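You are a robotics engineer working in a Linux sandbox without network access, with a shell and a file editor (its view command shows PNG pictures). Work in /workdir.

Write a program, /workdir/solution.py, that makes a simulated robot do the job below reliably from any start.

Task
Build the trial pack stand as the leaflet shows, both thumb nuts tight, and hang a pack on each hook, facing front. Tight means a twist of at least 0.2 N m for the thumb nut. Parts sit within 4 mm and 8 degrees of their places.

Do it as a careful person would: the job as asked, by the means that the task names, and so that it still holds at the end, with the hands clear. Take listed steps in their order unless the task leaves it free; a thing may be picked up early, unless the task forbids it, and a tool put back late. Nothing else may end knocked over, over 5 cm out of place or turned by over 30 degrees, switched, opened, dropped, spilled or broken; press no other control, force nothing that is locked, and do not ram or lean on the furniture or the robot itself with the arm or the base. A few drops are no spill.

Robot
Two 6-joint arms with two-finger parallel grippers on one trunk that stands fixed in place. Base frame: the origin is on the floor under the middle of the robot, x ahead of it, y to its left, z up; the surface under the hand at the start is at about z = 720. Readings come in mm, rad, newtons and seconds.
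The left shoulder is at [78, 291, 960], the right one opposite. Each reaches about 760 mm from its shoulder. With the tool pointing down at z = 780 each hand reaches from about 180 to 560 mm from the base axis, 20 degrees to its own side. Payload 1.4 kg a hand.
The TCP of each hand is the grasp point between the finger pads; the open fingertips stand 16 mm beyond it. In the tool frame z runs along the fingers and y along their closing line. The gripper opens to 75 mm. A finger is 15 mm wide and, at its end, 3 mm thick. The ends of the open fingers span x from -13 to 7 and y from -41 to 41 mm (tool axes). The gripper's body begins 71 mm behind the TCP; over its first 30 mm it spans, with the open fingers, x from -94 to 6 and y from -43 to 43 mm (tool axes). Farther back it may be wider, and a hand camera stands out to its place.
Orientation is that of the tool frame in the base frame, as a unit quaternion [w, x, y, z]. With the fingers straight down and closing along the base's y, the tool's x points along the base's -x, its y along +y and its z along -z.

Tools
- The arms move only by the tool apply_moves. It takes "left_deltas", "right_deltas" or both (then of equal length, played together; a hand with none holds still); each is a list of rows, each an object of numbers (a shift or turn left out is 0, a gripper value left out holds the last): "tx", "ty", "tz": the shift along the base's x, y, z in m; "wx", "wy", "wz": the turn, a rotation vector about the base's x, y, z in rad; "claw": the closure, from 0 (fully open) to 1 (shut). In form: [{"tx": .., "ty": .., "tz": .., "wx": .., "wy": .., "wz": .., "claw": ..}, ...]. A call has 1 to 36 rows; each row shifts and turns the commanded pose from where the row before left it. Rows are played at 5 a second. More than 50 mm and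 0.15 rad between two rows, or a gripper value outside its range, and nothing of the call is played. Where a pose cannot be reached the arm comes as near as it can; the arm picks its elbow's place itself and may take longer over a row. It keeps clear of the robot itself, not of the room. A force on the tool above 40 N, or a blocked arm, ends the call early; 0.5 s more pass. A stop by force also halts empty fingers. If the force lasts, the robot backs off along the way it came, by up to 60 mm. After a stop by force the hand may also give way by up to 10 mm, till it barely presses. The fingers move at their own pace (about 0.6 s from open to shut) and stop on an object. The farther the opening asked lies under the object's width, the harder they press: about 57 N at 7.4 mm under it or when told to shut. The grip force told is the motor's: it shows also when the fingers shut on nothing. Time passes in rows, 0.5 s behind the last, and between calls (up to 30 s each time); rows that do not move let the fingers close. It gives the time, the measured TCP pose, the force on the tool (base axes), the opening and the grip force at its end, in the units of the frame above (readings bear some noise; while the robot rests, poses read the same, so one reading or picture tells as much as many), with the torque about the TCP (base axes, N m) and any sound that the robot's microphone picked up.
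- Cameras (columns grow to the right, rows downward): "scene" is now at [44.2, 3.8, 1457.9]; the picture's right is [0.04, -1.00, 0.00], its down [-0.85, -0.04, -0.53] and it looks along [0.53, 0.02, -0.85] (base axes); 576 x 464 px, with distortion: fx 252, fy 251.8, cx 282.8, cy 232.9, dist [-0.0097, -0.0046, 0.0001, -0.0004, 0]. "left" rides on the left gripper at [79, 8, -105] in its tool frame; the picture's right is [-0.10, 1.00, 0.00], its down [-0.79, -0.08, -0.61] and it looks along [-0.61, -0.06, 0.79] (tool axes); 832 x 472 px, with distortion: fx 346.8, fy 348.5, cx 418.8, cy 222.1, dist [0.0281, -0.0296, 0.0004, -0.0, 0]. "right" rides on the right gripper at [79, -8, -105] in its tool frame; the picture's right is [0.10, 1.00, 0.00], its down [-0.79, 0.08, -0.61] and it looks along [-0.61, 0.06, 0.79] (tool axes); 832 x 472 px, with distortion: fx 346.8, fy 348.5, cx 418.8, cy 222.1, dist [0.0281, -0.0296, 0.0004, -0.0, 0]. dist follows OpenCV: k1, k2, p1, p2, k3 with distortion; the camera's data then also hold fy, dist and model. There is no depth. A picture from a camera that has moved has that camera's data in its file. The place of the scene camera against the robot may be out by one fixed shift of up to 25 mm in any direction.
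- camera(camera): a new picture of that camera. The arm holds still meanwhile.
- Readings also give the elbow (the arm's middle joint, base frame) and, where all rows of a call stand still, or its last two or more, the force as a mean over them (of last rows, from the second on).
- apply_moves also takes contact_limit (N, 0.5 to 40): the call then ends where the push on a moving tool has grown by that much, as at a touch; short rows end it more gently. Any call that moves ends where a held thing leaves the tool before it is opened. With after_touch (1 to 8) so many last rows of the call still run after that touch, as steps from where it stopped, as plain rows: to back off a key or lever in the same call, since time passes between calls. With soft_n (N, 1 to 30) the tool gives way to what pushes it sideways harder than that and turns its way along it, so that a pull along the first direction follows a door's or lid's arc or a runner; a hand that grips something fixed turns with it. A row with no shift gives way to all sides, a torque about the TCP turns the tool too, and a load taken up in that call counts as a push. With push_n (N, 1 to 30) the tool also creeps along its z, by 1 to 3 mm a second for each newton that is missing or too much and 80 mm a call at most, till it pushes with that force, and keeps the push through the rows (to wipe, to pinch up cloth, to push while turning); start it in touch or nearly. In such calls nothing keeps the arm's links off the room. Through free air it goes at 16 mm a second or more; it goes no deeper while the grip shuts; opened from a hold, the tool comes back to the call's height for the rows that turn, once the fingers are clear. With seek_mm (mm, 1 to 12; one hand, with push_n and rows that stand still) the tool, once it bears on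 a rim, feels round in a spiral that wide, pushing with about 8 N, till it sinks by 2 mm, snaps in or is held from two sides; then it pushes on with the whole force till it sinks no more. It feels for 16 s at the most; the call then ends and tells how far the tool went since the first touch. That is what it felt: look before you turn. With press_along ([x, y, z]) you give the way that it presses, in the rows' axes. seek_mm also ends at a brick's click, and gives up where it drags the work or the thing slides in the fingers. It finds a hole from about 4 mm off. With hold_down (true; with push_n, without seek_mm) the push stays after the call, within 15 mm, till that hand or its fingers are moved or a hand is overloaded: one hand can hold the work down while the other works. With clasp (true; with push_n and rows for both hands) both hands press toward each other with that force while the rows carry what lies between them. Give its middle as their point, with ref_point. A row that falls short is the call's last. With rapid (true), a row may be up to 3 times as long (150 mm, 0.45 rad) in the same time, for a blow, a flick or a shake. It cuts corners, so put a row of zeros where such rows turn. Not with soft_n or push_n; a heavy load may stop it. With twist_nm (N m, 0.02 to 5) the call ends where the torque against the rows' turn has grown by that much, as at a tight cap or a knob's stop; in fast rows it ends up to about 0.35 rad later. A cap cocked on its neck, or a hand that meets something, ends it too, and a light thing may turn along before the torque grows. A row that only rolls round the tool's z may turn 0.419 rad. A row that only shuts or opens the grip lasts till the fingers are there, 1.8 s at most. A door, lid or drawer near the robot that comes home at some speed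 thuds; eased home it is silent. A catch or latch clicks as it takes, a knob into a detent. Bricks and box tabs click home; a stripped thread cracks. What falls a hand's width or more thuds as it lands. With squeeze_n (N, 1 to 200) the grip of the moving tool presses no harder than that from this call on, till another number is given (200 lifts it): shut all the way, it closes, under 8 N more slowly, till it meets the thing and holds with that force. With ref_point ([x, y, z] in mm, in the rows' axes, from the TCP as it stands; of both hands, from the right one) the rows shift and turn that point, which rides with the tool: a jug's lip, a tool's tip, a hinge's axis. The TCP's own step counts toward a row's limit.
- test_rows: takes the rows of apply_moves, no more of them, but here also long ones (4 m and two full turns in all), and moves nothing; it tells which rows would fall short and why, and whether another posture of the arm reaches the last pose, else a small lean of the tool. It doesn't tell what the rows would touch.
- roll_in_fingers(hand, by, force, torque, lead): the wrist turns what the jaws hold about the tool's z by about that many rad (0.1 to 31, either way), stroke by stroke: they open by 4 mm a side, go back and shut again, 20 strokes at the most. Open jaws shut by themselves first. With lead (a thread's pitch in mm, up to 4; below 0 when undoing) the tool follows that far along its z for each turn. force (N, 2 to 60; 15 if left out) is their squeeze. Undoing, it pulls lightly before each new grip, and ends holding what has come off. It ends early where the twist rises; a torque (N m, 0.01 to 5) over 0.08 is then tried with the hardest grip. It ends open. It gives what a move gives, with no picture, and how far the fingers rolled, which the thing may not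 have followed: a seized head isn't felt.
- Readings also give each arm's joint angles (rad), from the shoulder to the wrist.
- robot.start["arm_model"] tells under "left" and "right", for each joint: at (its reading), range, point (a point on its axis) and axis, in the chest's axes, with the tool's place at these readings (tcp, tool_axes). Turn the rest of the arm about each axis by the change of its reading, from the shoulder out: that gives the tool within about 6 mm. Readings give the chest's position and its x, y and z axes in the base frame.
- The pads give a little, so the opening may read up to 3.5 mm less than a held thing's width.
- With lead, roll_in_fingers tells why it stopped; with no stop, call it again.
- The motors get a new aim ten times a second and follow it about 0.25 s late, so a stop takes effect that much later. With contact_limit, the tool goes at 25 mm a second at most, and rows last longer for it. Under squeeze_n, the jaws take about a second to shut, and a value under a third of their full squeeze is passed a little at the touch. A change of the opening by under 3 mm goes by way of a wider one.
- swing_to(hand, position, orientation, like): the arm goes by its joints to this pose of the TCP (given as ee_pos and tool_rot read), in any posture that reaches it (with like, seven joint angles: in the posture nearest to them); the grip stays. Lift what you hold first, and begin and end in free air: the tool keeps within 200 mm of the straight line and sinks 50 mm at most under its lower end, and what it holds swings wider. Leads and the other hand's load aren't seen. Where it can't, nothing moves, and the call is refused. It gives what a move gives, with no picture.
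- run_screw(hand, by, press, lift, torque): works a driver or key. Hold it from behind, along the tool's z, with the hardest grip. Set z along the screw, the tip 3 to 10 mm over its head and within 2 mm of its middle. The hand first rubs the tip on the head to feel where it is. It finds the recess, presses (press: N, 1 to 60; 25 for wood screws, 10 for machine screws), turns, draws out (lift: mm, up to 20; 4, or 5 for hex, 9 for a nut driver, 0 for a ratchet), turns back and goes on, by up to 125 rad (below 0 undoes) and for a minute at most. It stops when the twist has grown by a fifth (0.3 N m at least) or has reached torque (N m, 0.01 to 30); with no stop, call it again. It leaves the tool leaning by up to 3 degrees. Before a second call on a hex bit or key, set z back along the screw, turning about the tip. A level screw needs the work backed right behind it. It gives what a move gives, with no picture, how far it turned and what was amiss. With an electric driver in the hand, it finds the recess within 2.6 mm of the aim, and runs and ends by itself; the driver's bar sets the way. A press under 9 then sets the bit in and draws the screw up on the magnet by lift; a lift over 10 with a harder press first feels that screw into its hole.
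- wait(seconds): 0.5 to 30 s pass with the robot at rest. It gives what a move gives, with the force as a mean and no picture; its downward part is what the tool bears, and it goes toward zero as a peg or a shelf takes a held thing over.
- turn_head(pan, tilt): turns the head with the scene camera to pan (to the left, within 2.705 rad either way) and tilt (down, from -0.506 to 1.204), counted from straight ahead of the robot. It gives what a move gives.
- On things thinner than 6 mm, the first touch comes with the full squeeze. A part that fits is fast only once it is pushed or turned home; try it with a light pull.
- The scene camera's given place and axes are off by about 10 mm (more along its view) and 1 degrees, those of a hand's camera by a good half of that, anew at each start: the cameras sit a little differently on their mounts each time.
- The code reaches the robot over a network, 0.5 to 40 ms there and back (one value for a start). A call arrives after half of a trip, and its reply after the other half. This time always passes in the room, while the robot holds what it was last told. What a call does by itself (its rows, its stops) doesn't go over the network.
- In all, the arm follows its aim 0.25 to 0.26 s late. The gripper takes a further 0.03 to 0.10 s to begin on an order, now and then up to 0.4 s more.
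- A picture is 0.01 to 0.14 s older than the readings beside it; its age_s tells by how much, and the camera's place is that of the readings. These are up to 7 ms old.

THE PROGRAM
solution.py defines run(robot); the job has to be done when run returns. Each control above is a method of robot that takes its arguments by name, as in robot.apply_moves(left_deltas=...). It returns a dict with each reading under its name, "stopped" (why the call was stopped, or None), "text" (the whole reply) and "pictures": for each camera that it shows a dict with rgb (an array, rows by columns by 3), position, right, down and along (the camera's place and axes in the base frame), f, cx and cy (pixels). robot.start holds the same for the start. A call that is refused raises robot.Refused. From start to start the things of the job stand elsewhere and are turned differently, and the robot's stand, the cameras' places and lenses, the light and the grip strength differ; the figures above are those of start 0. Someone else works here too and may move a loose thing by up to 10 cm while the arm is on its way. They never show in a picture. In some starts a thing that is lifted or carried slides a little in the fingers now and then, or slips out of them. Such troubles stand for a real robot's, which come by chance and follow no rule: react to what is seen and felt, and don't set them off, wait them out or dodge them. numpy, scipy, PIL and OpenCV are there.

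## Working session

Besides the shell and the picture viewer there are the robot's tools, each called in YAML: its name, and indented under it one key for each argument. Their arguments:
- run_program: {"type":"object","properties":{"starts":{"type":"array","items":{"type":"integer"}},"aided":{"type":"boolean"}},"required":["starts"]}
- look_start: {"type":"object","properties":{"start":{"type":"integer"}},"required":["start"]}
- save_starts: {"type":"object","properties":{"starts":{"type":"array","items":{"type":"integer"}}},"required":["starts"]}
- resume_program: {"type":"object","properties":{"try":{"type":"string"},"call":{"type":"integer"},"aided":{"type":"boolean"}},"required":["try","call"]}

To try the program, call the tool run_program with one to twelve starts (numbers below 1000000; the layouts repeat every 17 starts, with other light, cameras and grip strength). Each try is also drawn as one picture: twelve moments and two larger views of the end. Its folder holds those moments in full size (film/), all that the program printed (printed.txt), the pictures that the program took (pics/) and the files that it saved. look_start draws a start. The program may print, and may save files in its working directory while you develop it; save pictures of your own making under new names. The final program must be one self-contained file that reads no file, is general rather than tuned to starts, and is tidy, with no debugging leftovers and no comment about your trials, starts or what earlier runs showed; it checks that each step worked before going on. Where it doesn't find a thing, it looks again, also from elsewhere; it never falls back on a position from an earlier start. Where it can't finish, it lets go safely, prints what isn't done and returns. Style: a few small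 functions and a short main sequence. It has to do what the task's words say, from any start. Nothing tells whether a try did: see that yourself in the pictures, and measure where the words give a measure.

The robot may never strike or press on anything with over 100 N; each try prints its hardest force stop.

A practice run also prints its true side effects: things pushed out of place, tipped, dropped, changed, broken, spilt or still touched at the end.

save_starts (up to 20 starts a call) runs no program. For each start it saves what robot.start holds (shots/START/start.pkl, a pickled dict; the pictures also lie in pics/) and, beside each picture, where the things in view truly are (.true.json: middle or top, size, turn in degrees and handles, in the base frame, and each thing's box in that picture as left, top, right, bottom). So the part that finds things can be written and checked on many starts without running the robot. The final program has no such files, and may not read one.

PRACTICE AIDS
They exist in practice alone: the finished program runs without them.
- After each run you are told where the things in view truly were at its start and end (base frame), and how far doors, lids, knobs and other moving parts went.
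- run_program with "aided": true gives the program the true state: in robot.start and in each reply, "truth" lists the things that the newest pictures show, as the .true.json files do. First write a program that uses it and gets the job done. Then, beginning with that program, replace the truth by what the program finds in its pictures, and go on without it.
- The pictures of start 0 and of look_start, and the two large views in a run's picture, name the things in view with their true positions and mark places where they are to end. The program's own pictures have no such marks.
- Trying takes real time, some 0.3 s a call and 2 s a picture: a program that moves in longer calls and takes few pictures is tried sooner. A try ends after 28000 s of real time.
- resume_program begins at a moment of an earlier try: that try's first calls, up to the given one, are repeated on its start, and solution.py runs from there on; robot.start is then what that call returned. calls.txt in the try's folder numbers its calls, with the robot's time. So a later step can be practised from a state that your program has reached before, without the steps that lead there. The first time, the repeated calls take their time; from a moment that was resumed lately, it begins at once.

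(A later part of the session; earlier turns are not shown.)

```bash
cd /workdir/dev; cat src/g_arms.py src/i_plan.py
```

```text
# ---------------------------------------------------------------- moving the arms

OTHER = {'left': 'right', 'right': 'left'}
WOBBLE = spread(0.8, 0.8, 0.8, 0.25, 0.25, 0.25)
JOINT_REACH = np.array([400, 450, 350, 240, 170, 120])
LEEWAY = 0.05
TUCKED = np.array([0, -0.3, 1.9, 1.35, 0, 0])


def read_angles(reply, hand):
    angles = np.delete(reply[hand + '_joint angles'], 2) - [0, 0, 0, 0, np.pi / 2, 0]
    pose = forward(hand, angles * np.where([1, 0, 0, 0, 1, 1], -SIDE[hand], 1))
    pose[:3, 3] = reply[hand + '_ee_pos']
    return inverse(hand, pose)


def aimed_at(point, yaw, pitch, back=0.0):
    """The pose of a tool that points at a point from some way back."""
    return shift(*point) @ rz(yaw) @ ry(-pitch) @ DOWN @ shift(0, 0, -back)


def size(step, lever=100.0):
    return np.hypot(norm(step[:3]), lever * norm(step[3:]))


def row(step):
    return dict(zip(('tx', 'ty', 'tz', 'wx', 'wy', 'wz'), map(float, np.r_[step[:3] / 1000, step[3:]])))


def line(corners, pace):
    """Joint angles along straight lines through some corners, about pace mm apart."""
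    path = []
    for start, end in zip(corners, corners[1:]):
        count = int(np.ceil(norm((end - start) * JOINT_REACH) / pace))
        path += list(np.linspace(start, end, count + 1)[1:])
    return path


def roundabout(start, end, free):
    """A path of free joint angles, found by growing trees from both ends and then cutting corners; or None."""
    trees = [[start]], [[end]]
    for round_ in range(150):
        aim, tips = CHANCE.normal(start + CHANCE.uniform() * (end - start) - [0, 0.2, 0, 0, 0, 0], 0.35), [None, None]
        for side in (round_ % 2, 1 - round_ % 2):
            branch = min(trees[side], key=lambda branch: norm((branch[-1] - aim) * JOINT_REACH))
            for angles in takewhile(free, line([branch[-1], aim], 28)):
                trees[side].append(branch := branch + [angles])
            aim, tips[side] = branch[-1], branch
        if np.allclose(tips[0][-1], tips[1][-1]):
            path = tips[0] + tips[1][-2::-1] if len(tips[1]) > 1 else tips[0]
            for _ in range(25):
                first, last = np.sort(CHANCE.choice(len(path), 2, replace=False))
                if all(map(free, CHANCE.permutation(cut := line([path[first], path[last]], 28)))):
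                    path[first + 1:last + 1] = cut
            return path[1:]


class Arms(World):
    """Moves the arms between the things on the table. Poses given to it are true ones, not read ones."""

    def __init__(self, robot):
        super().__init__()
        self.robot, self.reply, self.setbacks = robot, robot.start, 0
        for hand in SIDE:
            self.add(hand + ' joints', Joints(hand, read_angles(self.reply, hand)), Joints.PRIOR)
            self.add(hand, Frame(hand + ' joints', EYE), WOBBLE)
            self.openings[hand] = self.reply[hand + '_width']

    def joints(self, hand):
        return self.frames[hand + ' joints']

    def reading(self, hand):
        return forward(hand, self.joints(hand).angles)

    def angles_for(self, hand, tool):
        return self.joints(hand).reading_for(tool @ inv(self.frames[hand].local))

    def strain(self, hand, tools):
        """A cost that grows toward the joints' limits and as the arm is stretched, which makes it unsteady."""
        angles = self.joints(hand).reading_for(tools)
        slack, bend = leeway(angles), np.clip(angles[..., 2] - ELBOW_BEND, 0.1, np.pi / 2)
        return np.where(slack > LEEWAY, 0.1 / np.maximum(slack, LEEWAY) + 2 / np.sin(bend) - 2, np.inf)

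    def whims(self, count):
        """Random costs that vary the choices when a step is tried again."""
        return CHANCE.uniform(0, min(2, 0.7 * self.setbacks), count)

    def held(self, hand):
        return next((part for part in self.parts if self.frames[part].parent == hand), None)

    def read(self, reply):
        self.reply = reply
        for hand in SIDE:
            joints, angles = self.joints(hand), read_angles(reply, hand)
            kept = np.exp(-norm((angles - joints.angles) * JOINT_REACH) / 200)
            joints.angles, self.openings[hand] = angles, reply[hand + '_width']
            joints.correct(0)
            self.fade(hand, kept, WOBBLE)
        return reply['stopped']

    def play(self, hand, steps, opening=None, pace=45.0, **options):
        """Shifts and turns the commanded pose step by step; the fingers move at the end. Tells why it was stopped."""
        rows = []
        for step in np.array(steps, float):
            count = int(max(norm(step[:3]) / pace, norm(step[3:]) / 0.145)) + 1
            rows += [row(step / count)] * count
        if opening is not None:
            rows[-3:] = [{**each, 'claw': 1 - opening / 75} for each in rows[-3:]]
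        for first in range(0, len(rows), 36):
            if self.read(self.robot.apply_moves(**{hand + '_deltas': rows[first:first + 36]}, **options)):
                return self.reply['stopped']

    def meets_robot(self, hand, steps):
        return 'would meet' in self.robot.test_rows(**{hand + '_deltas': [row(step) for step in steps]})['text']

    def steps(self, hand, path):
        poses = [self.reading(hand)] + [forward(hand, angles) for angles in path]
        return [between(*pair) for pair in zip(poses, poses[1:])]

    def follow(self, hand, path, **options):
        """Runs through some joint angles."""
        return self.play(hand, self.steps(hand, path), **options)

    def miss(self, hand, goal):
        return between(self.reading(hand), forward(hand, self.angles_for(hand, goal)))

    def glide(self, hand, goal, leg=20.0, tolerance=0.8, rounds=5, **options):
        """Goes straight to a pose, making up for friction and sag by the readings after each leg."""
        start = self.pose(hand)
        way = between(start, goal)
        for part in np.linspace(0, 1, int(size(way) / leg) + 2)[1:]:
            if part < 1 or size(way) > tolerance:
                self.insist(self.play(hand, [self.miss(hand, stepped(start, part * way))], **options))
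        for _ in range(rounds):
            if size(self.miss(hand, goal)) < tolerance:
                break
            self.insist(self.play(hand, [0.7 * self.miss(hand, goal)], **options))
        return size(self.miss(hand, goal))

    @staticmethod
    def insist(stopped):
        if stopped:
            raise Setback(f'the arm was stopped: {stopped}')

    def jaws(self, hand, opening, **options):
        self.play(hand, np.zeros((2, 6)), opening, **options)

    def bodies(self, hand, opening=None):
        """What moves with a hand: shapes and their poses in the tool's frame."""
        back = inv(self.pose(hand))
        return ([(gripper_shape(round(max(opening or 0, self.openings[hand]))), EYE)]
                + [(KINDS[name].shape, back @ self.pose(name)) for name in self.family(hand)[1:]])

    def obstacles(self, *skip):
        """The shapes and poses of all things but these and what rides on them."""
        skip = [name for thing in skip for name in self.family(thing)]
        return ([(KINDS[name].shape, self.pose(name)) for name in self.parts if name not in skip] + [(DECK, EYE)]
                + [(gripper_shape(round(self.openings[hand])), self.pose(hand)) for hand in SIDE if hand not in skip])

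    def headroom(self, points):
        """How far points are from things that are not parts. Those are taken to be tall, and taller toward their middle."""
        room = on_map(self.room, points)
        return np.maximum(room, (points[:, 2] - TABLE - 100 + 1.5 * np.minimum(room, 0)) / 1.5)

    def clearance(self, bodies, tool, obstacles, limit=30.0, table=True):
        for shape, offset in bodies:
            dots = apply(tool @ offset, shape.dots)
            limit = min(limit, dots[:, 2].min() - TABLE if table else limit, self.headroom(dots).min())
            for other, where in obstacles:
                limit = gap(shape, tool @ offset, other, where, limit) if limit > 0 else limit
        return limit

    def arm_room(self, hand, angles, obstacles, others=()):
        """The clearance of an arm above its hand from things, and of all of it from the other arm at some angles."""
        balls, radii, arm = limbs(hand, angles), BALLS[:, 4], slice(2, 8)
        limit = min(40, (self.headroom(balls) - 0.7 * radii)[arm].min())
        for other in others:
            limit = min(limit, (norm(balls[:, None] - limbs(OTHER[hand], other), axis=2) - radii[:, None] - radii).min() - 5)
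        for shape, pose in obstacles:
            limit = shape.distance(apply(inv(pose), balls[arm]), limit, radii[arm])
        return limit

    def room_at(self, hand, angles, bodies, obstacles, others=()):
        """The clearance of a whole arm at some angles."""
        limit = self.arm_room(hand, angles, obstacles, [self.joints(OTHER[hand]).angles, *others])
        return self.clearance(bodies, self.joints(hand).true_pose(angles), obstacles, limit)

    def route(self, hand, end, opening):
        """Joint angles that lead to the end clear of all things: directly, over a raised way or round about."""
        start, bodies, obstacles = self.joints(hand).angles, self.bodies(hand, opening), self.obstacles(hand)
        clear = lambda angles: self.room_at(hand, angles, bodies, obstacles)
        tucked = lambda angles, share: angles + share * (TUCKED - angles) * [0, 1, 1, 1, 0, 0]
        ends = [(angles, clear(angles) - 3) for angles in (start, end)]

        def raised(angles, height):
            higher = inverse(hand, shift(0, 0, height) @ forward(hand, angles))
            return higher if leeway(higher) > LEEWAY else angles - [0, height / 400, 0, 0, 0, 0]

        def safe(angles, margin):
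            needed = min(margin, *(room + 0.15 * norm((angles - near) * JOINT_REACH) for near, room in ends))
            return leeway(angles) > min(0, leeway(start)) and clear(angles) >= needed

        ways = [[]] + [[raised(start, up), raised(end, down)] for up, down in
                       sorted(product((0, 50, 110, 180), repeat=2), key=sum)[1:]]
        ways += [[tucked(raised(start, up), share), tucked(raised(end, up), share)] for share, up in product((0.5, 1), (0, 60))]
        for margin in (38, 22, 10):
            for way in ways:
                path = line([start, *way, end], 28)
                if all(safe(angles, margin) for angles in CHANCE.permutation(path)):
                    return path
            if margin < 30 and (path := roundabout(start, end, lambda angles: safe(angles, margin))):
                return path
        raise Blocked('there is no free way for the arm')

    def travel(self, hand, goal, opening=None):
        """Goes to a pose in free air."""
        end = self.angles_for(hand, goal)
        if leeway(end) < 0:
            raise Blocked('a pose is out of reach')
        load = self.held(hand)
        path = self.route(hand, end, opening) or [end]
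        if self.meets_robot(hand, self.steps(hand, path[::-1][::1 + len(path) // 20][::-1])):
            raise Blocked('the robot is in its own way')
        self.insist(self.follow(hand, path if load else path[::-1][::2][::-1], opening=opening))
        if size(self.miss(hand, goal)) > 40:
            raise Setback('the arm fell short')

    def give_way(self, hand):
        """Takes a hand away from the other arm if it has got close to it."""
        bodies, obstacles = self.bodies(hand), self.obstacles(hand)
        room = lambda way: self.room_at(hand, inverse(hand, shift(*way) @ self.reading(hand)), bodies, obstacles)
        if self.arm_room(hand, self.joints(hand).angles, [], [self.joints(OTHER[hand]).angles]) < 25:
            way = max(20 * unit(np.array(list(product((-1, 0, 1), repeat=3)))), key=lambda way: room(way) + room(2 * way))
            self.play(hand, [np.r_[2 * way, 0, 0, 0]], pace=15)

    def park(self, *hands):
        for hand in hands:
            goal = shift(60, 300 * SIDE[hand]) @ rz(70 * SIDE[hand]) @ aimed_at((220, 0, 1000), 0, 5)
            if size(self.miss(hand, goal)) > 50:
                self.travel(hand, goal)


# ---------------------------------------------------------------- planning

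HOP, STANDOFF = 6.0, 65.0
NUT_REACH, ROD_ROOM, SOCKET_REACH, TRAIL = 420.0, 370.0, 560.0, 260.0
SHOULDERS = np.array([60 + 300j, 60 - 300j])
NUT_HANDS = dict(zip(NUTS, SIDE))


def vacancy(things):
    """A map of how far each place is from the footprints of some things."""
    mask = np.ones(GRID.shape[:2], np.uint8)
    for shape, pose in things:
        cv2.fillConvexPoly(mask, cv2.convexHull(cells(apply(pose, shape.corners))[:, ::-1].copy()), 0)
    return depth_in(mask)


def cheapest_way(costs, goals, direct):
    """costs holds a row for the start, some for goals and the rest for places between, and a column for each grip.
    Gives the total and the hops as (from, grip, to)."""
    rows = np.arange(len(costs))
    onward, layers, ways = np.where((rows > 0) & (rows <= goals), 0, np.inf), [], []
    for hops in range(4):
        ends = (costs + onward[:, None]).argmin(0)
        totals = costs + (costs + onward[:, None]).min(0)
        layers.insert(0, (totals.argmin(1), ends))
        place, way = 0, []
        for grips, ends in layers:
            way.append((place, grips[place], ends[grips[place]]))
            place = way[-1][2]
        ways += [(totals[0].min(), way)] if direct or hops else []
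        onward = np.where(rows > goals, totals.min(1) + HOP, np.inf)
    return min(ways, key=lambda entry: entry[0])


def awkwardness(places):
    """How badly the base, at each place (x, y, yaw), stands for turning its nuts and for hanging its packs."""
    studs = carried(places, np.array([-1, 1]) * SOCKET_X + 1j * SOCKET_Y)
    tips = carried(places, np.array([-1, 1]) * HOOK_PITCH + 1j * (SOCKET_Y + ROD_TIP[1]))
    return ((((places[..., 2] + 270) % 360 - 180) / 25) ** 2 + (np.maximum(0, (ROD_ROOM - tips.real) / 15) ** 2).sum(-1)
            + (np.maximum(0, (abs(studs - SHOULDERS) - NUT_REACH) / 12) ** 2).sum(-1))


def trail(places, side, goals):
    """The places that the base passes when one socket is drawn straight to a point: it follows like a trailer."""
    arm = complex(side * SOCKET_X, SOCKET_Y)
    lever = np.exp(1j * places[:, 2:] * DEG) * arm
    socket = places[:, :1] + 1j * places[:, 1:2] + lever
    pull = (goals[:, None] - socket) * np.linspace(0, 1, 11)[1:] + 1e-6
    askew = np.angle(lever / pull)
    swing = 2 * np.arctan(np.tan(askew / 2) * np.exp(-abs(pull) / TRAIL)) - askew
    centre = socket + pull - lever * np.exp(1j * swing)
    return np.stack([centre.real, centre.imag, places[:, 2:] + swing / DEG], -1)


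def carried(places, points):
    """Where points of the base are at some places; points are complex numbers."""
    return places[..., :1] + 1j * places[..., 1:2] + np.exp(1j * places[..., 2:] * DEG) * points


def flat(pose):
    return np.array([pose[0, 3], pose[1, 3], np.arctan2(pose[1, 0], pose[0, 0]) / DEG])


def on_table(place):
    return shift(place[0], place[1], TABLE) @ rz(place[2])


class Planner(Eyes):
    """Chooses hands, grips, places to put things aside and the way of the base."""

    def resting_places(self, name, keep_clear):
        """Free places for a part: upright, and in its other ways of lying too if it is not upright now."""
        kind = KINDS[name]
        rests = kind.rests[:1] if self.pose(name)[2, 2] > 0.8 else kind.rests[:1] + kind.rests
        free = np.minimum(self.floor + 5, vacancy(self.obstacles(name, *SIDE) + keep_clear))
        spots = CHANCE.permutation(GRID[(free > 25) & (GRID[..., 0] < 580) & (np.abs(GRID[..., 1] - 80) < 400)])[:5000]
        places = (shift(*spot) @ rz(CHANCE.uniform(0, 360)) @ rest for spot, rest in zip(spots, cycle(rests)))
        roomy = (place for place in places if on_map(free, apply(place, kind.shape.dots)).min() > 20)
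        return list(islice(roomy, 200 + 50 * len(rests)))

    def grip_costs(self, grips, places, entry=shift(0, 0, 45), standoff=STANDOFF):
        """For each place the cost of each grip with the left hand, then with the right."""
        tools = places[:, None] @ np.array([grip.pose for grip in grips])
        lowest = (tools[..., 2, :3] @ gripper_shape(grips[0].opening).corners.T).min(-1) + tools[..., 2, 3]
        costs = np.where(lowest > TABLE + 1.5, [grip.cost / 2 for grip in grips], np.inf)
        stages = (tools, tools @ shift(0, 0, -standoff), entry @ tools)
        return np.hstack([costs + np.max([self.strain(hand, stage) for stage in stages], 0) for hand in SIDE])

    def tightness(self, name, hand, grip, place, obstacles):
        """A cost that grows as the open hand or its arm comes near other things on the way to a grip."""
        bodies, own = [(gripper_shape(round(grip.opening)), EYE)], KINDS[name].shape
        room = min(9, self.arm_room(hand, self.angles_for(hand, place @ grip.pose), obstacles) - 5)
        for back in (0, 20, 40, STANDOFF):
            tool = place @ grip.pose @ shift(0, 0, -back)
            room = self.clearance(bodies, tool, obstacles, room, table=False)
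            if room < 1.5 or gap(bodies[0][0], tool, own, place, 2) < 1.5:
                return np.inf
        return (9 - room) / 3

    def plan(self, name, goals, entry, keep_clear=None):
        """The first hop of the cheapest way for a part to one of its goals, which it enters from the pose entry.
        With keep_clear the part is only put aside. Gives the hand, the grip, the pose and whether that is a goal."""
        grips, obstacles = KINDS[name].grips, self.obstacles(name, *SIDE)
        places = np.array([self.pose(name), *goals, *self.resting_places(name, keep_clear or [])])
        costs = self.grip_costs(grips, places) + self.whims(2 * len(grips))
        checked = np.zeros(costs.shape, bool)
        costs[1:len(goals) + 1] = self.grip_costs(grips, np.array(goals), entry, 25) + [
            0 if grip.fits and NUT_HANDS.get(name, hand) == hand else np.inf for hand in SIDE for grip in grips]
        if self.frames[name].parent in SIDE:
            nearest = min(grips, key=lambda grip: size(untwist(self.frames[name].local @ grip.pose)))
            costs[0] = [0 if grip is nearest and self.held(hand) == name else np.inf for hand in SIDE for grip in grips]
            checked[0] = True
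        for _ in range(1500):
            total, way = cheapest_way(costs, len(goals), keep_clear is None)
            fresh = [(row, column) for start, column, end in way for row in (start, end) if not checked[row, column]]
            if total == np.inf:
                break
            row, column = fresh[0] if fresh else way[0][:2]
            hand, grip = list(SIDE)[column // len(grips)], grips[column % len(grips)]
            if not fresh:
                return hand, grip, places[way[0][2]], way[0][2] <= len(goals)
            if row == 0 or row > len(goals):
                costs[row, column] += self.tightness(name, hand, grip, places[row], obstacles + (keep_clear or []) * bool(row))
            elif keep_clear is None:
                costs[row, column] += sum(self.tightness(name, hand, grip, place, obstacles) for place in (places[row], entry @ places[row]))
            checked[row, column] = True
            costs += 0.02 * ~checked
        raise Hemmed(name)

    def base_way(self):
        """Strokes, each a socket's side and places (x, y, yaw), that drag the base to where the job is within reach."""
        start, riders = flat(self.pose('base')), self.family('base') + self.family('holder')
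        fixed = np.min([self.room, self.floor + 20, depth_in(self.table) - 25, vacancy([(HOLDER.shape, self.pose('holder'))])], 0)
        rim = BASE.shape.dots[BASE.shape.dots[:, 2] == FEET][::3, :2] @ [1, 1j]
        room_now = on_map(fixed, apply(self.pose('base'), np.c_[rim.real, rim.imag, 0 * rim.real])).min()
        loose = {name: apply(self.pose(name), KINDS[name].shape.dots[::len(KINDS[name].shape.dots) // 8])[:, :2] @ [1, 1j]
                 for name in self.parts if name not in riders}

        def ways(sides, plans):
            strokes = [np.broadcast_to(start, (len(plans), 1, 3))]
            for side, goals in zip(sides, (plans @ [1, 1j]).T):
                strokes.append(trail(strokes[-1][:, -1], side, goals))
            return np.stack(strokes[1:], 1)

        def costs(sides, way):
            points = carried(way, rim)
            room = on_map(fixed, np.stack([points.real, points.imag], -1)).min(3)
            cost = (np.maximum(0, 22 - room) ** 2).mean((1, 2)) / 25 + (np.maximum(0, 25 - room[:, -1, -1]) / 10) ** 2
            cost += (np.maximum(0, min(12, room_now) - room.min((1, 2))) / 5) ** 2
            sockets = carried(way, (sides * SOCKET_X + 1j * SOCKET_Y)[:, None, None])
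            lengths = abs(sockets[:, :, -1, 0] - sockets[:, :, 0, 0])
            strain = np.maximum(0, np.maximum(abs(sockets - SHOULDERS).min(3) - SOCKET_REACH, 260 - sockets[..., 0].real))
            cost += (0.5 + lengths / 400 + (strain.max(2) / 40) ** 2).sum(1)
            for name, dots in loose.items():
                local = (dots - carried(way, 0)) * np.exp(-1j * way[..., 2:] * DEG)
                apart = np.maximum(abs(local.real) - 140, abs(local.imag) - 60).min((1, 2, 3))
                cost += np.clip((28 - apart) / 10, 0, 1) * (3 if name in HOOKS else 0.8)
            return cost + awkwardness(way[:, -1, -1])

        found = []
        for count, first, _ in product((1, 2, 3, 4, 5), (-1, 1), range(3)):
            sides = first * (-1) ** np.arange(count)
            mean = np.c_[np.full(count, 440.0), 30 - sides * SOCKET_X]
            deviation = np.where(np.arange(count) < count - 2, 140.0, 50)[:, None]
            for size_ in [400] + [80] * 4 * count:
                plans = CHANCE.normal(mean, deviation, (size_, count, 2))
                elite = plans[np.argsort(costs(sides, ways(sides, plans)))[:10]]
                mean, deviation = elite.mean(0), 0.3 * deviation + 0.7 * elite.std(0)
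            way = ways(sides, elite[:1])
            found.append((costs(sides, way)[0] + self.whims(1)[0] / 2, list(zip(sides, way[0]))))
        for _, strokes in sorted(found, key=lambda entry: entry[0]):
            with suppress(Setback):
                for begin, (side, way) in zip([start] + [way[-1] for _, way in strokes], strokes):
                    self.socket_grip(side, begin, way, loose)
                return strokes
        raise Setback('there is no way for the base')

    def socket_grip(self, side, start, way, cleared=()):
        """The hand and the grip on a socket that drag the base farthest along a way, and the number of places."""
        grips = [grip for grip in BASE.grips if grip.pose[0, 3] * side > 0]
        places = np.array([on_table(place) for place in (start, *way)])
        obstacles, best = self.obstacles('base', *SIDE, *cleared), (-9, None, None, 0)
        costs = self.grip_costs(grips, places) + self.whims(2 * len(grips))
        reaches = np.cumprod(costs < np.inf, 0).sum(0) - 1
        merits = 2 * reaches - np.where(np.arange(len(places))[:, None] <= reaches, costs, 0).max(0)
        for column in np.argsort(-merits):
            hand, grip, merit = list(SIDE)[column // len(grips)], grips[column % len(grips)], merits[column]
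            if merit <= best[0]:
                break
            merit -= self.tightness('base', hand, grip, places[0], obstacles + self.riders('base'))
            bodies, count = [(gripper_shape(round(grip.opening)), EYE)], 0
            for tool in places[1:reaches[column] + 1] @ grip.pose if merit > best[0] else ():
                if self.clearance(bodies, tool, obstacles, self.arm_room(hand, self.angles_for(hand, tool), obstacles), False) < 8:
                    break
                count += 1
            if count and merit - 2 * (reaches[column] - count) > best[0]:
                best = (merit - 2 * (reaches[column] - count), hand, grip, count)
        if not best[3]:
            raise Setback('the base cannot be gripped')
        return best[1:]

    def riders(self, name):
        return [(KINDS[part].shape, self.pose(part)) for part in self.family(name)[1:]]
```

```bash
cd /workdir/dev; cat src/j_hands.py src/k_fit.py
```

```text
# ---------------------------------------------------------------- taking and leaving things

class Hands(Planner):
    """Takes parts up, carries them and lets them go."""

    def grasp(self, name, hand, grip):
        """Shuts a hand on a part, looking twice on the way."""
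        self.park(OTHER[hand])
        self.travel(hand, self.pose(name) @ grip.pose @ shift(0, 0, -STANDOFF), grip.opening)
        for back in (27, 0):
            if name not in self.look(hand):
                self.sure -= set(self.family(name) + [self.frames[name].parent])
                self.withdraw(hand, 40 - back)
                raise Setback(f'the {name} is not where it was')
            self.glide(hand, self.pose(name) @ grip.pose @ shift(0, 0, -back), tolerance=0.8 + back / 20, contact_limit=22)
        self.jaws(hand, 0, squeeze_n=KINDS[name].squeeze)
        if not grip.least < self.openings[hand] < grip.width + 1.5:
            self.loosen(name, SHIFTED)
            self.sure.discard(name)
            self.let_go(hand, grip)
            raise Setback(f'the fingers did not close on the {name} as they should')

    def way_out(self, name):
        """How a part is lifted: straight up, or off the rod if it hangs on one."""
        return self.pose(name)[:3, :3] @ ENTRIES[name][:3, 3] if self.frames[name].parent in HOOKS else (0, 0, 45)

    def pick_up(self, name, hand, grip):
        lift = self.way_out(name)
        self.grasp(name, hand, grip)
        pads = self.pose(hand) @ grip.centre
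        askew = untwist(inv(pads) @ self.pose(name) @ grip.pose @ grip.centre)
        pose = pads @ twist(askew * [1, 0, 1, 0, 1, 0]) @ inv(grip.pose @ grip.centre)
        self.place(name, hand, pose, spread(1.2, 0.3, 1.2, 0.7, 2, 0.7), pads)
        self.grips[hand] = grip
        self.glide(hand, shift(*lift) @ self.pose(hand), leg=16, rounds=0)
        self.check_load(hand)

    def allow_slide(self, hand, shifted, turned, sunk):
        """Allows for a part having shifted, turned and sunk between the pads, by some mm and degrees."""
        name, pads = self.held(hand), self.pose(hand) @ self.grips[hand].centre
        down = sunk * np.r_[pads[2, :3] * [1, 0, 1], 0, 0, 0]
        self.loosen(name, spread(shifted, shifted / 10, shifted, turned / 10, turned, turned / 10) + np.outer(down, down), pads)

    def check_load(self, hand):
        """Looks at a part in the hand; tells whether it could be made out."""
        name = self.held(hand)
        if self.openings[hand] < self.grips[hand].least:
            self.lose(name)
            raise Setback(f'the {name} has slipped out of the hand')
        for amount in (1, 2, 3):
            self.allow_slide(hand, amount, 3 * amount, 6 * amount)
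            if name in self.look(hand):
                return True
        return False

    def lose(self, name):
        """Takes a part to have fallen down."""
        self.place(name, 'table', shift(*self.pose(name)[:2, 3], TABLE) @ KINDS[name].rests[0], SHIFTED)
        self.sure -= {part for part in self.parts if norm((self.pose(part) - self.pose(name))[:2, 3]) < 120}
        self.faced.discard(name)

    def tool_for(self, hand, pose):
        """Where a hand has to be for the part in it to be at a pose."""
        return pose @ inv(self.frames[self.held(hand)].local)

    def withdraw(self, hand, distance):
        """Draws a hand back along its fingers, as far as the arm's reach allows."""
        while distance > 15 and leeway(inverse(hand, self.reading(hand) @ shift(0, 0, -distance))) < 0:
            distance -= 5
        self.play(hand, [np.r_[-distance * self.pose(hand)[:3, 2], 0, 0, 0]], pace=15)

    def let_go(self, hand, grip):
        self.jaws(hand, grip.opening, squeeze_n=200)
        self.withdraw(hand, STANDOFF)

    def set_down(self, hand, place):
        name = self.held(hand)
        self.travel(hand, self.tool_for(hand, shift(0, 0, 40) @ place))
        self.check_load(hand)
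        resting = self.tool_for(hand, place)
        self.glide(hand, shift(0, 0, 4) @ resting, tolerance=1.2)
        self.play(hand, [[0, 0, -5.5, 0, 0, 0]], pace=3)
        self.place(name, 'table', place, spread(3, 3, 0.3, 0.2, 0.2, 3))
        self.let_go(hand, self.grips[hand])
        if name not in self.look(hand):
            self.sure.discard(name)
            raise Setback(f'the {name} is not where it was put')

    def unload(self, hand):
        """Puts what a hand holds down wherever there is room."""
        name = self.held(hand)
        places = sorted(self.resting_places(name, []), key=lambda place: float(self.strain(hand, self.tool_for(hand, place))))
        for place in places[:30]:
            if self.tightness(name, hand, self.grips[hand], place, self.obstacles(hand)) < np.inf:
                with suppress(Blocked):
                    return self.set_down(hand, place)

    def take(self, name, goals, entry, keep_clear=None):
        """Has a part in a hand for the next hop of its way. Gives the hand, the hop's end and whether that is a goal."""
        if name not in map(self.held, SIDE):
            self.find(name)
            self.pick_up(name, *self.plan(name, goals, entry, keep_clear)[:2])
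        hand, _, place, last = self.plan(name, goals, entry, keep_clear or ([] if self.unread(name) else None))
        self.park(OTHER[hand])
        return hand, place, last

    def fetch(self, name, seat, entry):
        """Takes a part so that it can be fitted at its seat, putting it down and taking it anew if need be."""
        for _ in range(6):
            hand, place, last = self.take(name, [seat @ twin for twin in KINDS[name].twins], seat @ entry @ inv(seat))
            if last:
                self.swap(name, inv(place) @ seat)
                return hand
            self.set_down(hand, place)
        raise Setback(f'the {name} cannot be gripped as it has to be')

    def put_aside(self, name, keep_clear):
        """Moves a part to a free place from which it can go to its seat later."""
        goals = [finished(name, self.base_goal) @ twin for twin in KINDS[name].twins]
        self.set_down(*self.take(name, goals, EYE, keep_clear + self.reserved)[:2])

    def make_room(self, name):
        """Puts aside a loose part that lies near one that cannot be taken."""
        middle = apply(self.pose(name), KINDS[name].shape.middle)
        near = {part: norm(apply(self.pose(part), KINDS[part].shape.dots) - middle, axis=1).min() + 40 * self.whims(1)[0]
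                for part in self.parts if self.frames[part].parent in ('table', 'holder') and part not in (name, *TRAYS, *POSTS)}
        if near and not any(map(self.held, SIDE)):
            part = min(near, key=near.get)
            self.put_aside(part, [(ELBOW_ROOM, shift(*middle[:2], TABLE))])

    def drag_base(self, side, way):
        """Drags the base along a way by one socket, watching how it twists between the fingers.
        Tells whether it has come out as planned."""
        near = lambda place, limit: abs(np.diff(carried(np.array([flat(self.pose('base')), place]), np.array([-140, 140])), axis=0)).max() < limit
        while len(way) and not near(way[-1], 8):
            hand, grip, count = self.socket_grip(side, flat(self.pose('base')), way)
            self.grasp('base', hand, grip)
            offset = inv(on_table(flat(self.pose('base')))) @ self.pose(hand)
            led = lambda: on_table(flat(self.pose(hand) @ inv(offset)))
            for place in [*way[:count][::-1][::2][::-1], way[count - 1]]:
                lag = inv(led()) @ on_table(flat(self.pose('base')))
                stopped = self.play(hand, [self.miss(hand, on_table(place) @ offset)], pace=12)
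                self.place('base', 'table', led() @ lag, spread(2, 2, 0.5, 0.3, 0.3, 4), shift(*self.pose(hand)[:3, 3]))
                if stopped or 'base' not in self.look(hand) or self.openings[hand] > grip.width + 2.5:
                    break
            self.loosen('base', spread(5, 5, 0.3, 0.2, 0.2, 3))
            self.let_go(hand, grip)
            self.sure.discard('base')
            self.find('base')
            if not near(way[count - 1], 25):
                return False
            way = way[count:]
        return True
# ---------------------------------------------------------------- fitting parts together

SEATS = {**{name: ('base', shift(x, SOCKET_Y, PLATE)) for name, x in zip(POSTS, (-SOCKET_X, SOCKET_X))},
         'bar': ('base', shift(0, SOCKET_Y, PLATE + SHOULDER)),
         **{name: (post, shift(0, 0, SHOULDER + BAR_HEIGHT)) for name, post in zip(NUTS, POSTS)},
         **{name: ('bar', shift(x, 0, BAR_HEIGHT)) for name, x in zip(HOOKS, (-HOOK_PITCH, 0, HOOK_PITCH))},
         **{name: (hook, shift(0, -30, ROD_Z + 3.3 - HOLE_TOP)) for name, hook in zip(PACKS, HOOKS)}}
ENTRIES = {**dict.fromkeys(POSTS + ['bar'], shift(0, 0, 42)), **dict.fromkeys(NUTS, shift(0, 0, 18)),
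           **dict.fromkeys(HOOKS, shift(0, 0, 32)), **dict.fromkeys(PACKS, shift(0, -45, 8))}
ASIDE = [(0, 0), (0, 0), (0, 0), (1, 0), (-1, 0), (0, 1), (0, -1), (0, 0), (1, 1), (-1, -1), (1, -1), (-1, 1)]
NUT_OPENING, SNUG, TIGHT = 43, 0.15, 0.27

# A point of a held part, the point of another part that it has to meet, and how the held part leans meanwhile.
Mate = namedtuple('Mate', 'name point target mouth lean', defaults=[EYE])


def finished(name, base):
    """The pose that a part has in the finished stand."""
    return base if name == 'base' else finished(SEATS[name][0], base) @ SEATS[name][1]


def seated(name):
    return Mate(name, (0, 0, 0), SEATS[name][0], SEATS[name][1][:3, 3])


class Fitter(Hands):
    """Leads a held part into its seat; where there is little play, the other hand's camera watches."""

    def seat(self, name):
        return self.pose(SEATS[name][0]) @ SEATS[name][1]

    def offset(self, name):
        return inv(self.seat(name)) @ self.pose(name)

    def locate(self, name):
        """A part that got lost over its seat may be in it after all."""
        if name in SEATS and name in self.parts and norm(self.offset(name)[:2, 3]) < 30:
            self.place(name, SEATS[name][0], self.seat(name), spread(1.5, 4 if name in PACKS else 1.5, 3, 2, 2, 2), self.seat(name))
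            if self.examine(name):
                return
        super().locate(name)

    def apart(self, mate):
        """Where the held point is against the one it has to meet, in the seat's axes."""
        way = apply(self.pose(mate.name), mate.point) - apply(self.pose(mate.target), mate.mouth)
        return way @ self.seat(mate.name)[:3, :3]

    def doubt(self, mate):
        """The level direction in which a mate is least well known, and the deviation in it."""
        carry = self.pose(mate.name)[:2, :3] @ adjoint(shift(*-np.array(mate.point)))[:3]
        variances, directions = np.linalg.eigh(carry @ self.relative(mate.name, mate.target)[1] @ carry.T)
        return np.r_[directions[:, 1], 0], np.sqrt(variances[1])

    def present(self, hand):
        """Holds a part before its seat and makes sure that the stand is still where it was."""
        name = self.held(hand)
        self.travel(hand, self.tool_for(hand, self.seat(name) @ shift(*15 * unit(ENTRIES[name][:3, 3])) @ ENTRIES[name]))
        self.check_load(hand)
        if 'base' in self.missed and not self.seen & set(self.family('base')):
            self.sure.discard('base')
            raise Setback('the base is not where it was')

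    def bring(self, name):
        hand = self.fetch(name, self.seat(name), ENTRIES[name])
        self.present(hand)
        return hand

    def watch(self, hand, mate):
        """Has the other hand look at a mate from the side, across the direction that is least well known."""
        witness, home = OTHER[hand], self.tool_for(hand, self.seat(mate.name))
        before, in_vain = np.inf, []
        for tries_left in reversed(range(5)):
            point, (axis, deviation) = apply(self.pose(mate.target), mate.mouth), self.doubt(mate)
            if self.watched == mate[:4] and not (0.7 < deviation < 0.85 * before and tries_left > 1):
                break
            before = deviation if self.watched else np.inf
            self.allow_slide(hand, *((0.05, 0.15) if self.watched else (2.5, 1.5)), 6)
            seen = self.peer(witness, point, lambda rays: 3 * abs(rays[:, 2] + 0.4) + 5 * (rays @ axis) ** 2 + alike(rays, in_vain),
                             backs=(50, 80, 120, 170, 220, 270), avoid=[home, home @ shift(0, 0, -STANDOFF)])
            if seen is None:
                break
            self.watched = mate[:4] if seen & {mate.target, 'base'} else None
            if not self.watched:
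                in_vain.append(unit(point - self.pose(witness + ' camera')[:3, 3]))
                if len(in_vain) > 1 or not tries_left:
                    self.sure.discard('base')
                    raise Setback(f'the seat of the {mate.name} is not to be seen')
            elif mate.name not in seen:
                self.check_load(hand)
        if self.meets_robot(hand, [self.miss(hand, home)]):
            self.withdraw(witness, 40)

    def glance(self, hand, askew=0.1, both=True):
        """Takes in a picture from the watching hand, if there is one, and one from the holding hand."""
        name = self.held(hand)
        stand = [name, *(self.family('base') if name in HOOKS + PACKS else ['base', 'bar', *POSTS])]
        self.allow_slide(hand, askew, 3 * askew, 2)
        seen = self.look(OTHER[hand] if self.watched else hand, stand)
        if name not in seen and not self.check_load(hand) and name not in self.look(OTHER[hand], stand):
            raise Setback(f'the {name} cannot be made out in the hand')
        if name in seen and both and self.watched:
            self.look(hand, stand)

    def steer(self, hand, mate, way, gain, **options):
        """Moves the held point by a way in the seat's axes, and turns the part about it if it is well out of line."""
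        seat, point = self.seat(mate.name), apply(self.pose(mate.name), mate.point)
        askew = between(self.pose(mate.name), seat @ mate.lean)[3:]
        askew *= gain * max(0, 1 - 0.6 * DEG / norm(askew))
        goal = shift(*point + seat[:3, :3] @ way) @ twist(np.r_[0, 0, 0, askew]) @ shift(*-point) @ self.pose(hand)
        self.insist(self.play(hand, [self.miss(hand, goal)], **options))

    def lead(self, hand, mate, place, tolerance=1.0):
        """Takes the held point to a place against the other one."""
        for gain in (0.9, 0.7, 0.7, 0.7):
            if norm(place - self.apart(mate)) > tolerance:
                self.steer(hand, mate, gain * (place - self.apart(mate)), gain, pace=8)

    def sink(self, hand, mate, height, aside=(0, 0), gain=0.5, press=7.0):
        """Lowers the held point to a height in even steps, which keep the joints' friction steady.
        Ends early when the hand trails its command by press mm; gives how far it trails."""
        behind = 0.0
        while (apart := self.apart(mate))[2] > height + 1.5 and behind < press:
            self.steer(hand, mate, np.r_[gain * (aside - apart[:2]), -3.5], gain)
            behind += 3.5 + self.apart(mate)[2] - apart[2]
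        return max(0, behind)

    def engage(self, hand, mate, lift=18.0, depth=3.5, alone=0):
        """Gets the held point past the mouth. If it bears on a rim instead, the hand lifts it and tries again.
        So many tries are made alone before the other hand comes to watch. Gives how far the hand trails."""
        for attempt, aside in enumerate(ASIDE):
            if attempt >= alone:
                self.watch(hand, mate)
            self.sink(hand, mate, 6, aside, gain=0.7, press=20)
            self.glance(hand)
            behind = self.sink(hand, mate, -3.5 - depth, aside)
            self.glance(hand, 0.4, both=False)
            if self.apart(mate)[2] < -depth:
                return behind
            if mate.target in POSTS:
                self.loosen(mate.target, spread(0, 0, 0, 0.5, 0.5, 0))
            self.steer(hand, mate, (*aside, lift + behind) - self.apart(mate), 1, pace=8)
            self.glance(hand, 0.3)
        raise Setback(f'the {mate.name} does not go into its seat')

    def release(self, hand, play):
        """Lets a part go in its seat, where it has some play, and checks that it stays there."""
        name, witness = self.held(hand), self.watched and OTHER[hand]
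        self.place(name, SEATS[name][0], self.seat(name), play, self.seat(name))
        self.let_go(hand, self.grips[hand])
        self.watched = None
        if name not in self.look(hand) | (self.look(witness) if witness else set()) and not self.examine(name):
            self.lose(name)
            raise Setback(f'the {name} has not stayed in its seat')

    def fit_post(self, name):
        hand = self.bring(name)
        self.engage(hand, seated(name)._replace(mouth=(*SEATS[name][1][:2, 3], SOCKET_TOP)))
        self.sink(hand, seated(name), 3)
        self.release(hand, spread(0.4, 0.4, 3, 0.7, 0.7, 1.5))

    def fit_bar(self, name):
        """Sets one eye over its stud, then the other."""
        hand = self.bring(name)
        eyes = [Mate(name, (x, 0, 0), post, (0, 0, STUD_TOP)) for x, post in zip((-SOCKET_X, SOCKET_X), POSTS)]
        eyes.sort(key=lambda eye: -norm(apply(self.frames[name].local, eye.point)))
        for _ in range(4):
            waiting = [eye for eye in eyes if self.apart(eye)[2] > -2.5]
            if waiting:
                lean = ry(np.sign(waiting[0].point[0]) * (4 if waiting == eyes else -3))
                self.engage(hand, waiting[0]._replace(lean=lean), 18 if waiting == eyes else 8)
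        self.sink(hand, seated(name), 2, gain=0.7)
        self.glance(hand)
        self.release(hand, spread(2, 2, 3, 1.5, 1, 1))

    def sweep(self, hand, name, *tools):
        """For some tool poses in the frame of a nut's seat, joint angles that take them clockwise round the stud."""
        seat = finished(name, self.pose('base'))
        angles = np.array([[self.angles_for(hand, seat @ rz(yaw) @ tool) for yaw in range(0, 360, 8)] for tool in tools])
        angles = angles[:, np.argsort(angles[0, :, 5])]
        within = ((leeway(angles) > 0.08) & (angles[..., 2] > ELBOW_BEND + 17 * DEG)).all(0)
        runs = np.flatnonzero(np.diff(np.r_[0, within, 0])).reshape(-1, 2)
        if np.ptp(runs, axis=1).max(initial=0) < 6:
            raise Setback(f'the {name} cannot be turned where the base stands')
        return angles[:, slice(*max(runs, key=np.ptp))]

    def roll(self, hand, path, **options):
        """Runs through the part of a sweep that lies ahead of the wrist."""
        ahead = (path[:, 5] - self.joints(hand).angles[5]) * (path[-1, 5] - path[0, 5]) > 0
        return self.follow(hand, path[ahead] if ahead.any() else path[-1:], **options)

    def start_nut(self, name):
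        """Sets a nut on its stud and gives it its first turn before letting go."""
        hand = self.fetch(name, self.seat(name), ENTRIES[name])
        before_seat = shift(0, 0, 15) @ ENTRIES[name] @ inv(self.frames[name].local)
        start = self.joints(hand).true_pose(self.sweep(hand, name, before_seat)[0, 1])
        self.swap(name, rz(flat(inv(start @ self.frames[name].local) @ self.seat(name))[2]))
        self.present(hand)
        behind = self.engage(hand, seated(name)._replace(mouth=(0, 0, STUD_TOP)), 12, 1.2)
        self.watched = None
        self.park(OTHER[hand])
        self.roll(hand, self.sweep(hand, name, shift(0, 0, 5) @ inv(self.frames[name].local))[0], twist_nm=SNUG)
        self.place(name, SEATS[name][0], self.seat(name) @ shift(0, 0, 5.5), spread(0.3, 0.3, 1.5, 1, 1, 1))
        self.play(hand, [[0, 0, behind, 0, 0, 0]])

    def reach_nut(self, hand, name):
        """Gets a hand to a nut that is already on its stud."""
        if not self.examine(name):
            self.lose(name)
            raise Setback(f'the {name} has come off')
        self.park(OTHER[hand])
        sweep = self.sweep(hand, name, aimed_at((0, 0, 55), 0, 0))[0]
        self.travel(hand, self.joints(hand).true_pose(sweep[sweep[:, 2].argmax()]), NUT_OPENING)
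        self.look(hand)

    def regrip_nut(self, hand, name):
        """Lets a nut go, turns back above it and grips it anew. Gives the sweep for the next stroke."""
        over = lambda height: aimed_at((0, 0, np.clip(self.offset(name)[2, 3], 0, 6) + height), 0, 0)
        self.jaws(hand, NUT_OPENING)
        self.insist(self.roll(hand, self.sweep(hand, name, over(30))[0, ::-1]))
        self.loosen(name, spread(0, 0, 0.7, 0, 0, 0))
        self.look(hand)
        path = self.sweep(hand, name, over(20.5), over(30))[0]
        self.glide(hand, self.joints(hand).true_pose(path[0]), tolerance=1.8, rounds=3)
        self.jaws(hand, 0, squeeze_n=200)
        if abs(self.openings[hand] - 26) > 3:
            raise Setback(f'the fingers did not close on the {name} as they should')
        return path

    def twist_read(self, hand):
        return self.reply[hand + '_wrist_torque'][2]

    def twist_on(self, hand, wanted):
        """Turns on in small steps until the wrist's torque reads as wanted; gives the highest reading."""
        highest = 0.0
        for _ in range(14):
            if highest < wanted:
                self.play(hand, [[0, 0, 0, 0, 0, -2.5 * DEG]])
                highest = max(highest, self.twist_read(hand))
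        return highest

    def fit_nut(self, name):
        """Turns a nut down stroke by stroke till it stops the hand, then measures the twist that it takes."""
        hand, stopped, turned, twist_borne, friction = NUT_HANDS[name], None, 0.0, 0.0, [0.12]
        if self.frames[name].parent == SEATS[name][0]:
            self.reach_nut(hand, name)
        else:
            self.start_nut(name)
        while turned < 20 * np.pi:
            path, idle = self.regrip_nut(hand, name), np.median(friction)
            if stopped and (twist_borne := self.twist_on(hand, idle + TIGHT + 0.07) - idle) > TIGHT:
                break
            stopped = self.roll(hand, path, twist_nm=SNUG) or self.twist_read(hand) > idle + SNUG
            friction += [] if stopped else [self.twist_read(hand)]
            turned += np.ptp(path[:, 5])
        self.jaws(hand, NUT_OPENING)
        self.withdraw(hand, 40)
        self.look(hand)
        if twist_borne <= TIGHT or self.offset(name)[2, 3] > 2.5:
            raise Setback(f'the {name} has not come tight')
        print(f'The {name} is tight: it bears {twist_borne:.2f} N m.')
        self.tight.add(name)

    def fit_hook(self, name):
        """Sets a hook over the bar and pushes it down between its stops."""
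        hand = self.bring(name)
        self.engage(hand, seated(name)._replace(point=(0, 0, -19)), alone=2)
        self.sink(hand, seated(name), -8, press=10)
        self.glance(hand, 0.4)
        self.release(hand, spread(1.5, 0.3, 1.5, 2, 2, 1))

    def fit_pack(self, name):
        """Leads the hole in a pack's tab over the raised tip of the rod and on to the rod's middle."""
        hand, hole = self.bring(name), Mate(name, (0, 0, 80), SEATS[name][0], ROD_TIP)
        for place in ((0, -14, 0), (0, -6, 0), (0, 4, -1.5), (0, 13, -5)):
            self.lead(hand, hole, place)
            self.glance(hand, 0.3)
        if self.apart(hole)[1] < 7:
            raise Setback(f'the rod has missed the hole of the {name}')
        self.lead(hand, seated(name), (0, 0, 4), 1.5)
        self.lead(hand, seated(name), (0, 0, 0.5), 1.5)
        self.glance(hand, 0.3)
        self.release(hand, spread(1.5, 4, 1, 4, 3, 4))
```

```bash
cd /workdir/dev; cat src/l_job.py; cat lib.py; cat ed.py; cat lg; cat /tmp/t9.py
```

```text
# ---------------------------------------------------------------- the job

class Job(Fitter):
    """The steps of the leaflet, each checked and, if need be, tried again."""

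    def __init__(self, robot):
        super().__init__(robot)
        self.grips, self.watched, self.tight = {}, None, set()
        self.base_goal, self.reserved = None, []

    def set_base(self):
        """Brings the base to where both arms can work on it, after clearing its way."""
        self.find('base')
        for tolerance in (2, 2, 3, 4, 6, 9):
            now = awkwardness(flat(self.pose('base')))
            strokes = self.base_way() if now > tolerance else None
            if strokes is None or now < awkwardness(strokes[-1][1][-1]) + tolerance:
                self.base_goal, self.reserved = self.pose('base'), []
                return
            self.clear_way([on_table(place) for _, way in strokes for place in way[1::2]])
            all(self.drag_base(*stroke) for stroke in strokes)
        raise Setback('the base has not got to its place')

    def clear_way(self, places):
        """Puts aside what lies where the base is going to pass, or where the stand would hem it in."""
        self.base_goal = places[-1]
        swept = [(BASE.shape, place) for place in places]
        stand = [(KINDS[name].shape, finished(name, places[-1])) for name in POSTS + ['bar']]
        self.reserved, room = swept + stand, np.minimum(vacancy(swept) - 16, vacancy(stand) - 60)
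        for name in ['bar'] + HOOKS + NUTS + PACKS:
            near = on_map(room, apply(self.pose(name), KINDS[name].shape.dots)).min() < 0
            if near and self.frames[name].parent == 'table' or self.frames[name].parent in SIDE:
                self.put_aside(name, [])

    def done(self, name):
        if name not in self.parts or self.frames[name].parent != SEATS[name][0]:
            return False
        x, y, z, *angles = np.abs(untwist(self.offset(name)))
        if name in NUTS:
            return name in self.tight
        if name in PACKS:
            return y < 18 and max(x, z) < 8 and norm(angles) < 20 * DEG
        return self.offset(name)[2, 3] < 3 and z < 8 and max(x, y) < (8 if name == 'bar' else 3.5) and norm(angles) < 8 * DEG

    def fit(self, name):
        self.find('base')
        if name not in map(self.held, SIDE):
            self.find(name)
        if not self.done(name):
            getattr(self, 'fit_' + name.split()[-1])(name)
        if not self.done(name) and not (self.examine(name) and self.done(name)):
            raise Setback(f'the {name} does not sit as it should')

    def recover(self):
        """Gets the hands clear after a setback; a held part is drawn out of its seat but kept."""
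        self.watched = None
        for hand in sorted(SIDE, key=lambda hand: bool(self.held(hand))):
            with suppress(Setback):
                name = self.held(hand)
                if name:
                    self.check_load(hand)
                    if norm(self.offset(name)[:3, 3]) < norm(ENTRIES[name][:3, 3]):
                        self.glide(hand, self.tool_for(hand, self.seat(name) @ ENTRIES[name]), leg=12, rounds=1)
            if not self.held(hand):
                if self.clearance(self.bodies(hand), self.pose(hand), self.obstacles(hand)) < 15:
                    self.jaws(hand, min(75, self.openings[hand] + 14), squeeze_n=200)
                    self.withdraw(hand, 40)
                self.give_way(hand)

    def attempt(self, step, *arguments):
        """Does a step that the job may get on without."""
        try:
            step(*arguments)
        except (Setback, self.robot.Refused):
            self.recover()

    def persist(self, step, *arguments):
        """Does a step, with some new tries after setbacks."""
        for self.setbacks in range(7):
            try:
                return step(*arguments)
            except (Setback, self.robot.Refused) as setback:
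                print(f'Setback: {setback}.')
                self.sure -= {'base', *arguments}
                self.recover()
                if isinstance(setback, Hemmed) and self.setbacks:
                    self.attempt(self.make_room, setback.name)
        raise Setback('too many setbacks')

    def inspect(self):
        """Looks at the stand from the front; a pack that does not hang there any more is to be hung anew."""
        stand = self.pose('bar') @ shift(0, -30, -30)
        self.park('right')
        seen = self.peer('left', stand[:3, 3], lambda rays: -5 * rays @ stand[:3, :3] @ (0, 0.85, -0.5), backs=(120, 170))
        for name in PACKS:
            if name not in (seen or ()) and not self.examine(name):
                self.lose(name)

    def finish(self):
        """Empties the hands, gets them clear and tells how things stand."""
        for hand in SIDE:
            with suppress(Setback):
                if self.held(hand):
                    self.persist(self.unload, hand)
            with suppress(Setback):
                self.park(hand)
        left_over = [name for name in SEATS if not self.done(name)]
        print(f'Not done: {", ".join(left_over)}.' if left_over else 'The stand is built and the packs hang on it.')


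def run(robot):
    job = Job(robot)
    with suppress(Setback):
        for step in (job.survey, job.take_stock, job.set_base):
            job.persist(step)
        for name in SEATS:
            job.persist(job.fit, name)
        job.persist(job.inspect)
        for name in PACKS:
            job.persist(job.fit, name)
    job.finish()


import glob as _g,os as _o
_d=_o.path.dirname(_o.path.abspath(__file__))
for _f in sorted(_g.glob(_d+'/src/*.py')): exec(compile(open(_f).read(),_f,'exec'))
exec(open(_d+'/dbg.py').read())
def offline(f):
    import pickle
    n,d,fr,gr=pickle.load(open(f,'rb'));job=object.__new__(Job);job.__dict__.update(d);job.frames={};job.grips={};job.setbacks=0
    for k,(t,dd) in fr.items(): o=object.__new__(globals()[t]);o.__dict__.update(dd);job.frames[k]=o
    for h,dd in gr.items(): o=object.__new__(Grip);o.__dict__.update(dd);job.grips[h]=o
    return job
def raw(run,n):
    d=pickle.load(open(glob.glob(f'/workdir/runs/{run}*')[0]+f'/raw_{n:04d}.pkl','rb'));job=object.__new__(Job);job.frames={}
    for k,(t,dd) in d.pop('frames').items(): o=object.__new__(globals()[t]);o.__dict__.update(dd);job.frames[k]=o
    job.__dict__.update(d);d['pic']['rgb']=cv2.imdecode(d['pic']['rgb'],1);job.view=View(d['pic'],d['camera']);return job
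def scat(panels,f='/tmp/a.png',S=420):
    ims=[]
    for x,y,c,t in panels:
        im=np.full((S,S,3),255,np.uint8);x,y,c=map(np.asarray,(x,y,c));n=lambda v:(v-v.min())/(np.ptp(v)+1e-9)
        col=cv2.applyColorMap((n(c)*255).astype(np.uint8)[:,None],cv2.COLORMAP_JET)[:,0]
        for k in range(6):
            u=int(40+k/5*(S-60));cv2.line(im,(u,20),(u,S-40),(220,)*3);cv2.line(im,(40,S-u),(S-20,S-u),(220,)*3)
            cv2.putText(im,f'{x.min()+k/5*np.ptp(x):.0f}',(u-12,S-22),0,.4,0);cv2.putText(im,f'{y.min()+k/5*np.ptp(y):.0f}',(2,S-u+4),0,.4,0)
        for a,b,k in zip(n(x),n(y),col): cv2.circle(im,(int(40+a*(S-60)),int(S-40-b*(S-60))),2,k.tolist(),-1)
        cv2.putText(im,f'{t} c:{c.min():.0f}..{c.max():.0f}',(40,14),0,.45,0);ims.append(im)
    cv2.imwrite(f,np.hstack(ims))
def sub(f,a,b):
    f='/workdir/dev/'+(f if '/' in f or f=='tail.py' else 'src/'+f)
    s=open(f).read();assert s.count(a)==1,(f,a,s.count(a));open(f,'w').write(s.replace(a,b))
def cut(f,a,b,new):
    f='/workdir/dev/src/'+f;s=open(f).read();assert s.count(a)==1,(f,a,s.count(a));i=s.index(a);j=s.index(b,i) if b else len(s);open(f,'w').write(s[:i]+new+s[j:])
#!/bin/sh
# lg RUN [from-regex]: compact log
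grep -v '^    #[0-9]* apply\| on table \| on holder \|^  File\|~~\|^    [a-z]' /workdir/runs/$1*/log.txt | sed -n "/${2:-.}/,\$p" | sed 's/  */ /g; s/^[0-9]*s //; s/ camera//' | grep -v ' glide \|^ -> [0-9.]*$' | cut -c1-${3:-150}
import sys;sys.path.insert(0,'/workdir/dev')
from lib import *
for R,name,pt,ns in (('046_start11','second hook',(403,-287,740),(43,28,162,31,40,37)),('046_start9','first hook',(395,-65,731),(26,32,35,38,63,77,88)),('046_start7','first hook',(347,-83,727),(40,28,37,31,34)),('046_start10','green pack',(184,240,767),(299,128,302,310,277,184,82))):
  ck=offline(sorted(glob.glob(f'/workdir/runs/{R}/ck_*'))[2]);out=[]
  for n in ns:
    j=raw(R,n);j.table,j.floor=ck.table,ck.floor;v=j.view
    ok=j.spot(v,name,j.odds(name,(j.pose('holder')@IN_HOLDER[name])[:3,3] if name in HOOKS else None))
    out.append(f"{n}:"+(f"e{norm(apply(j.pose(name),KINDS[name].shape.middle)-pt):.0f}r{np.argmin([abs(r[2,:3]-j.pose(name)[2,:3]).sum() for r in KINDS[name].rests])}" if ok else '-'))
  print(R[9:],*out)
```

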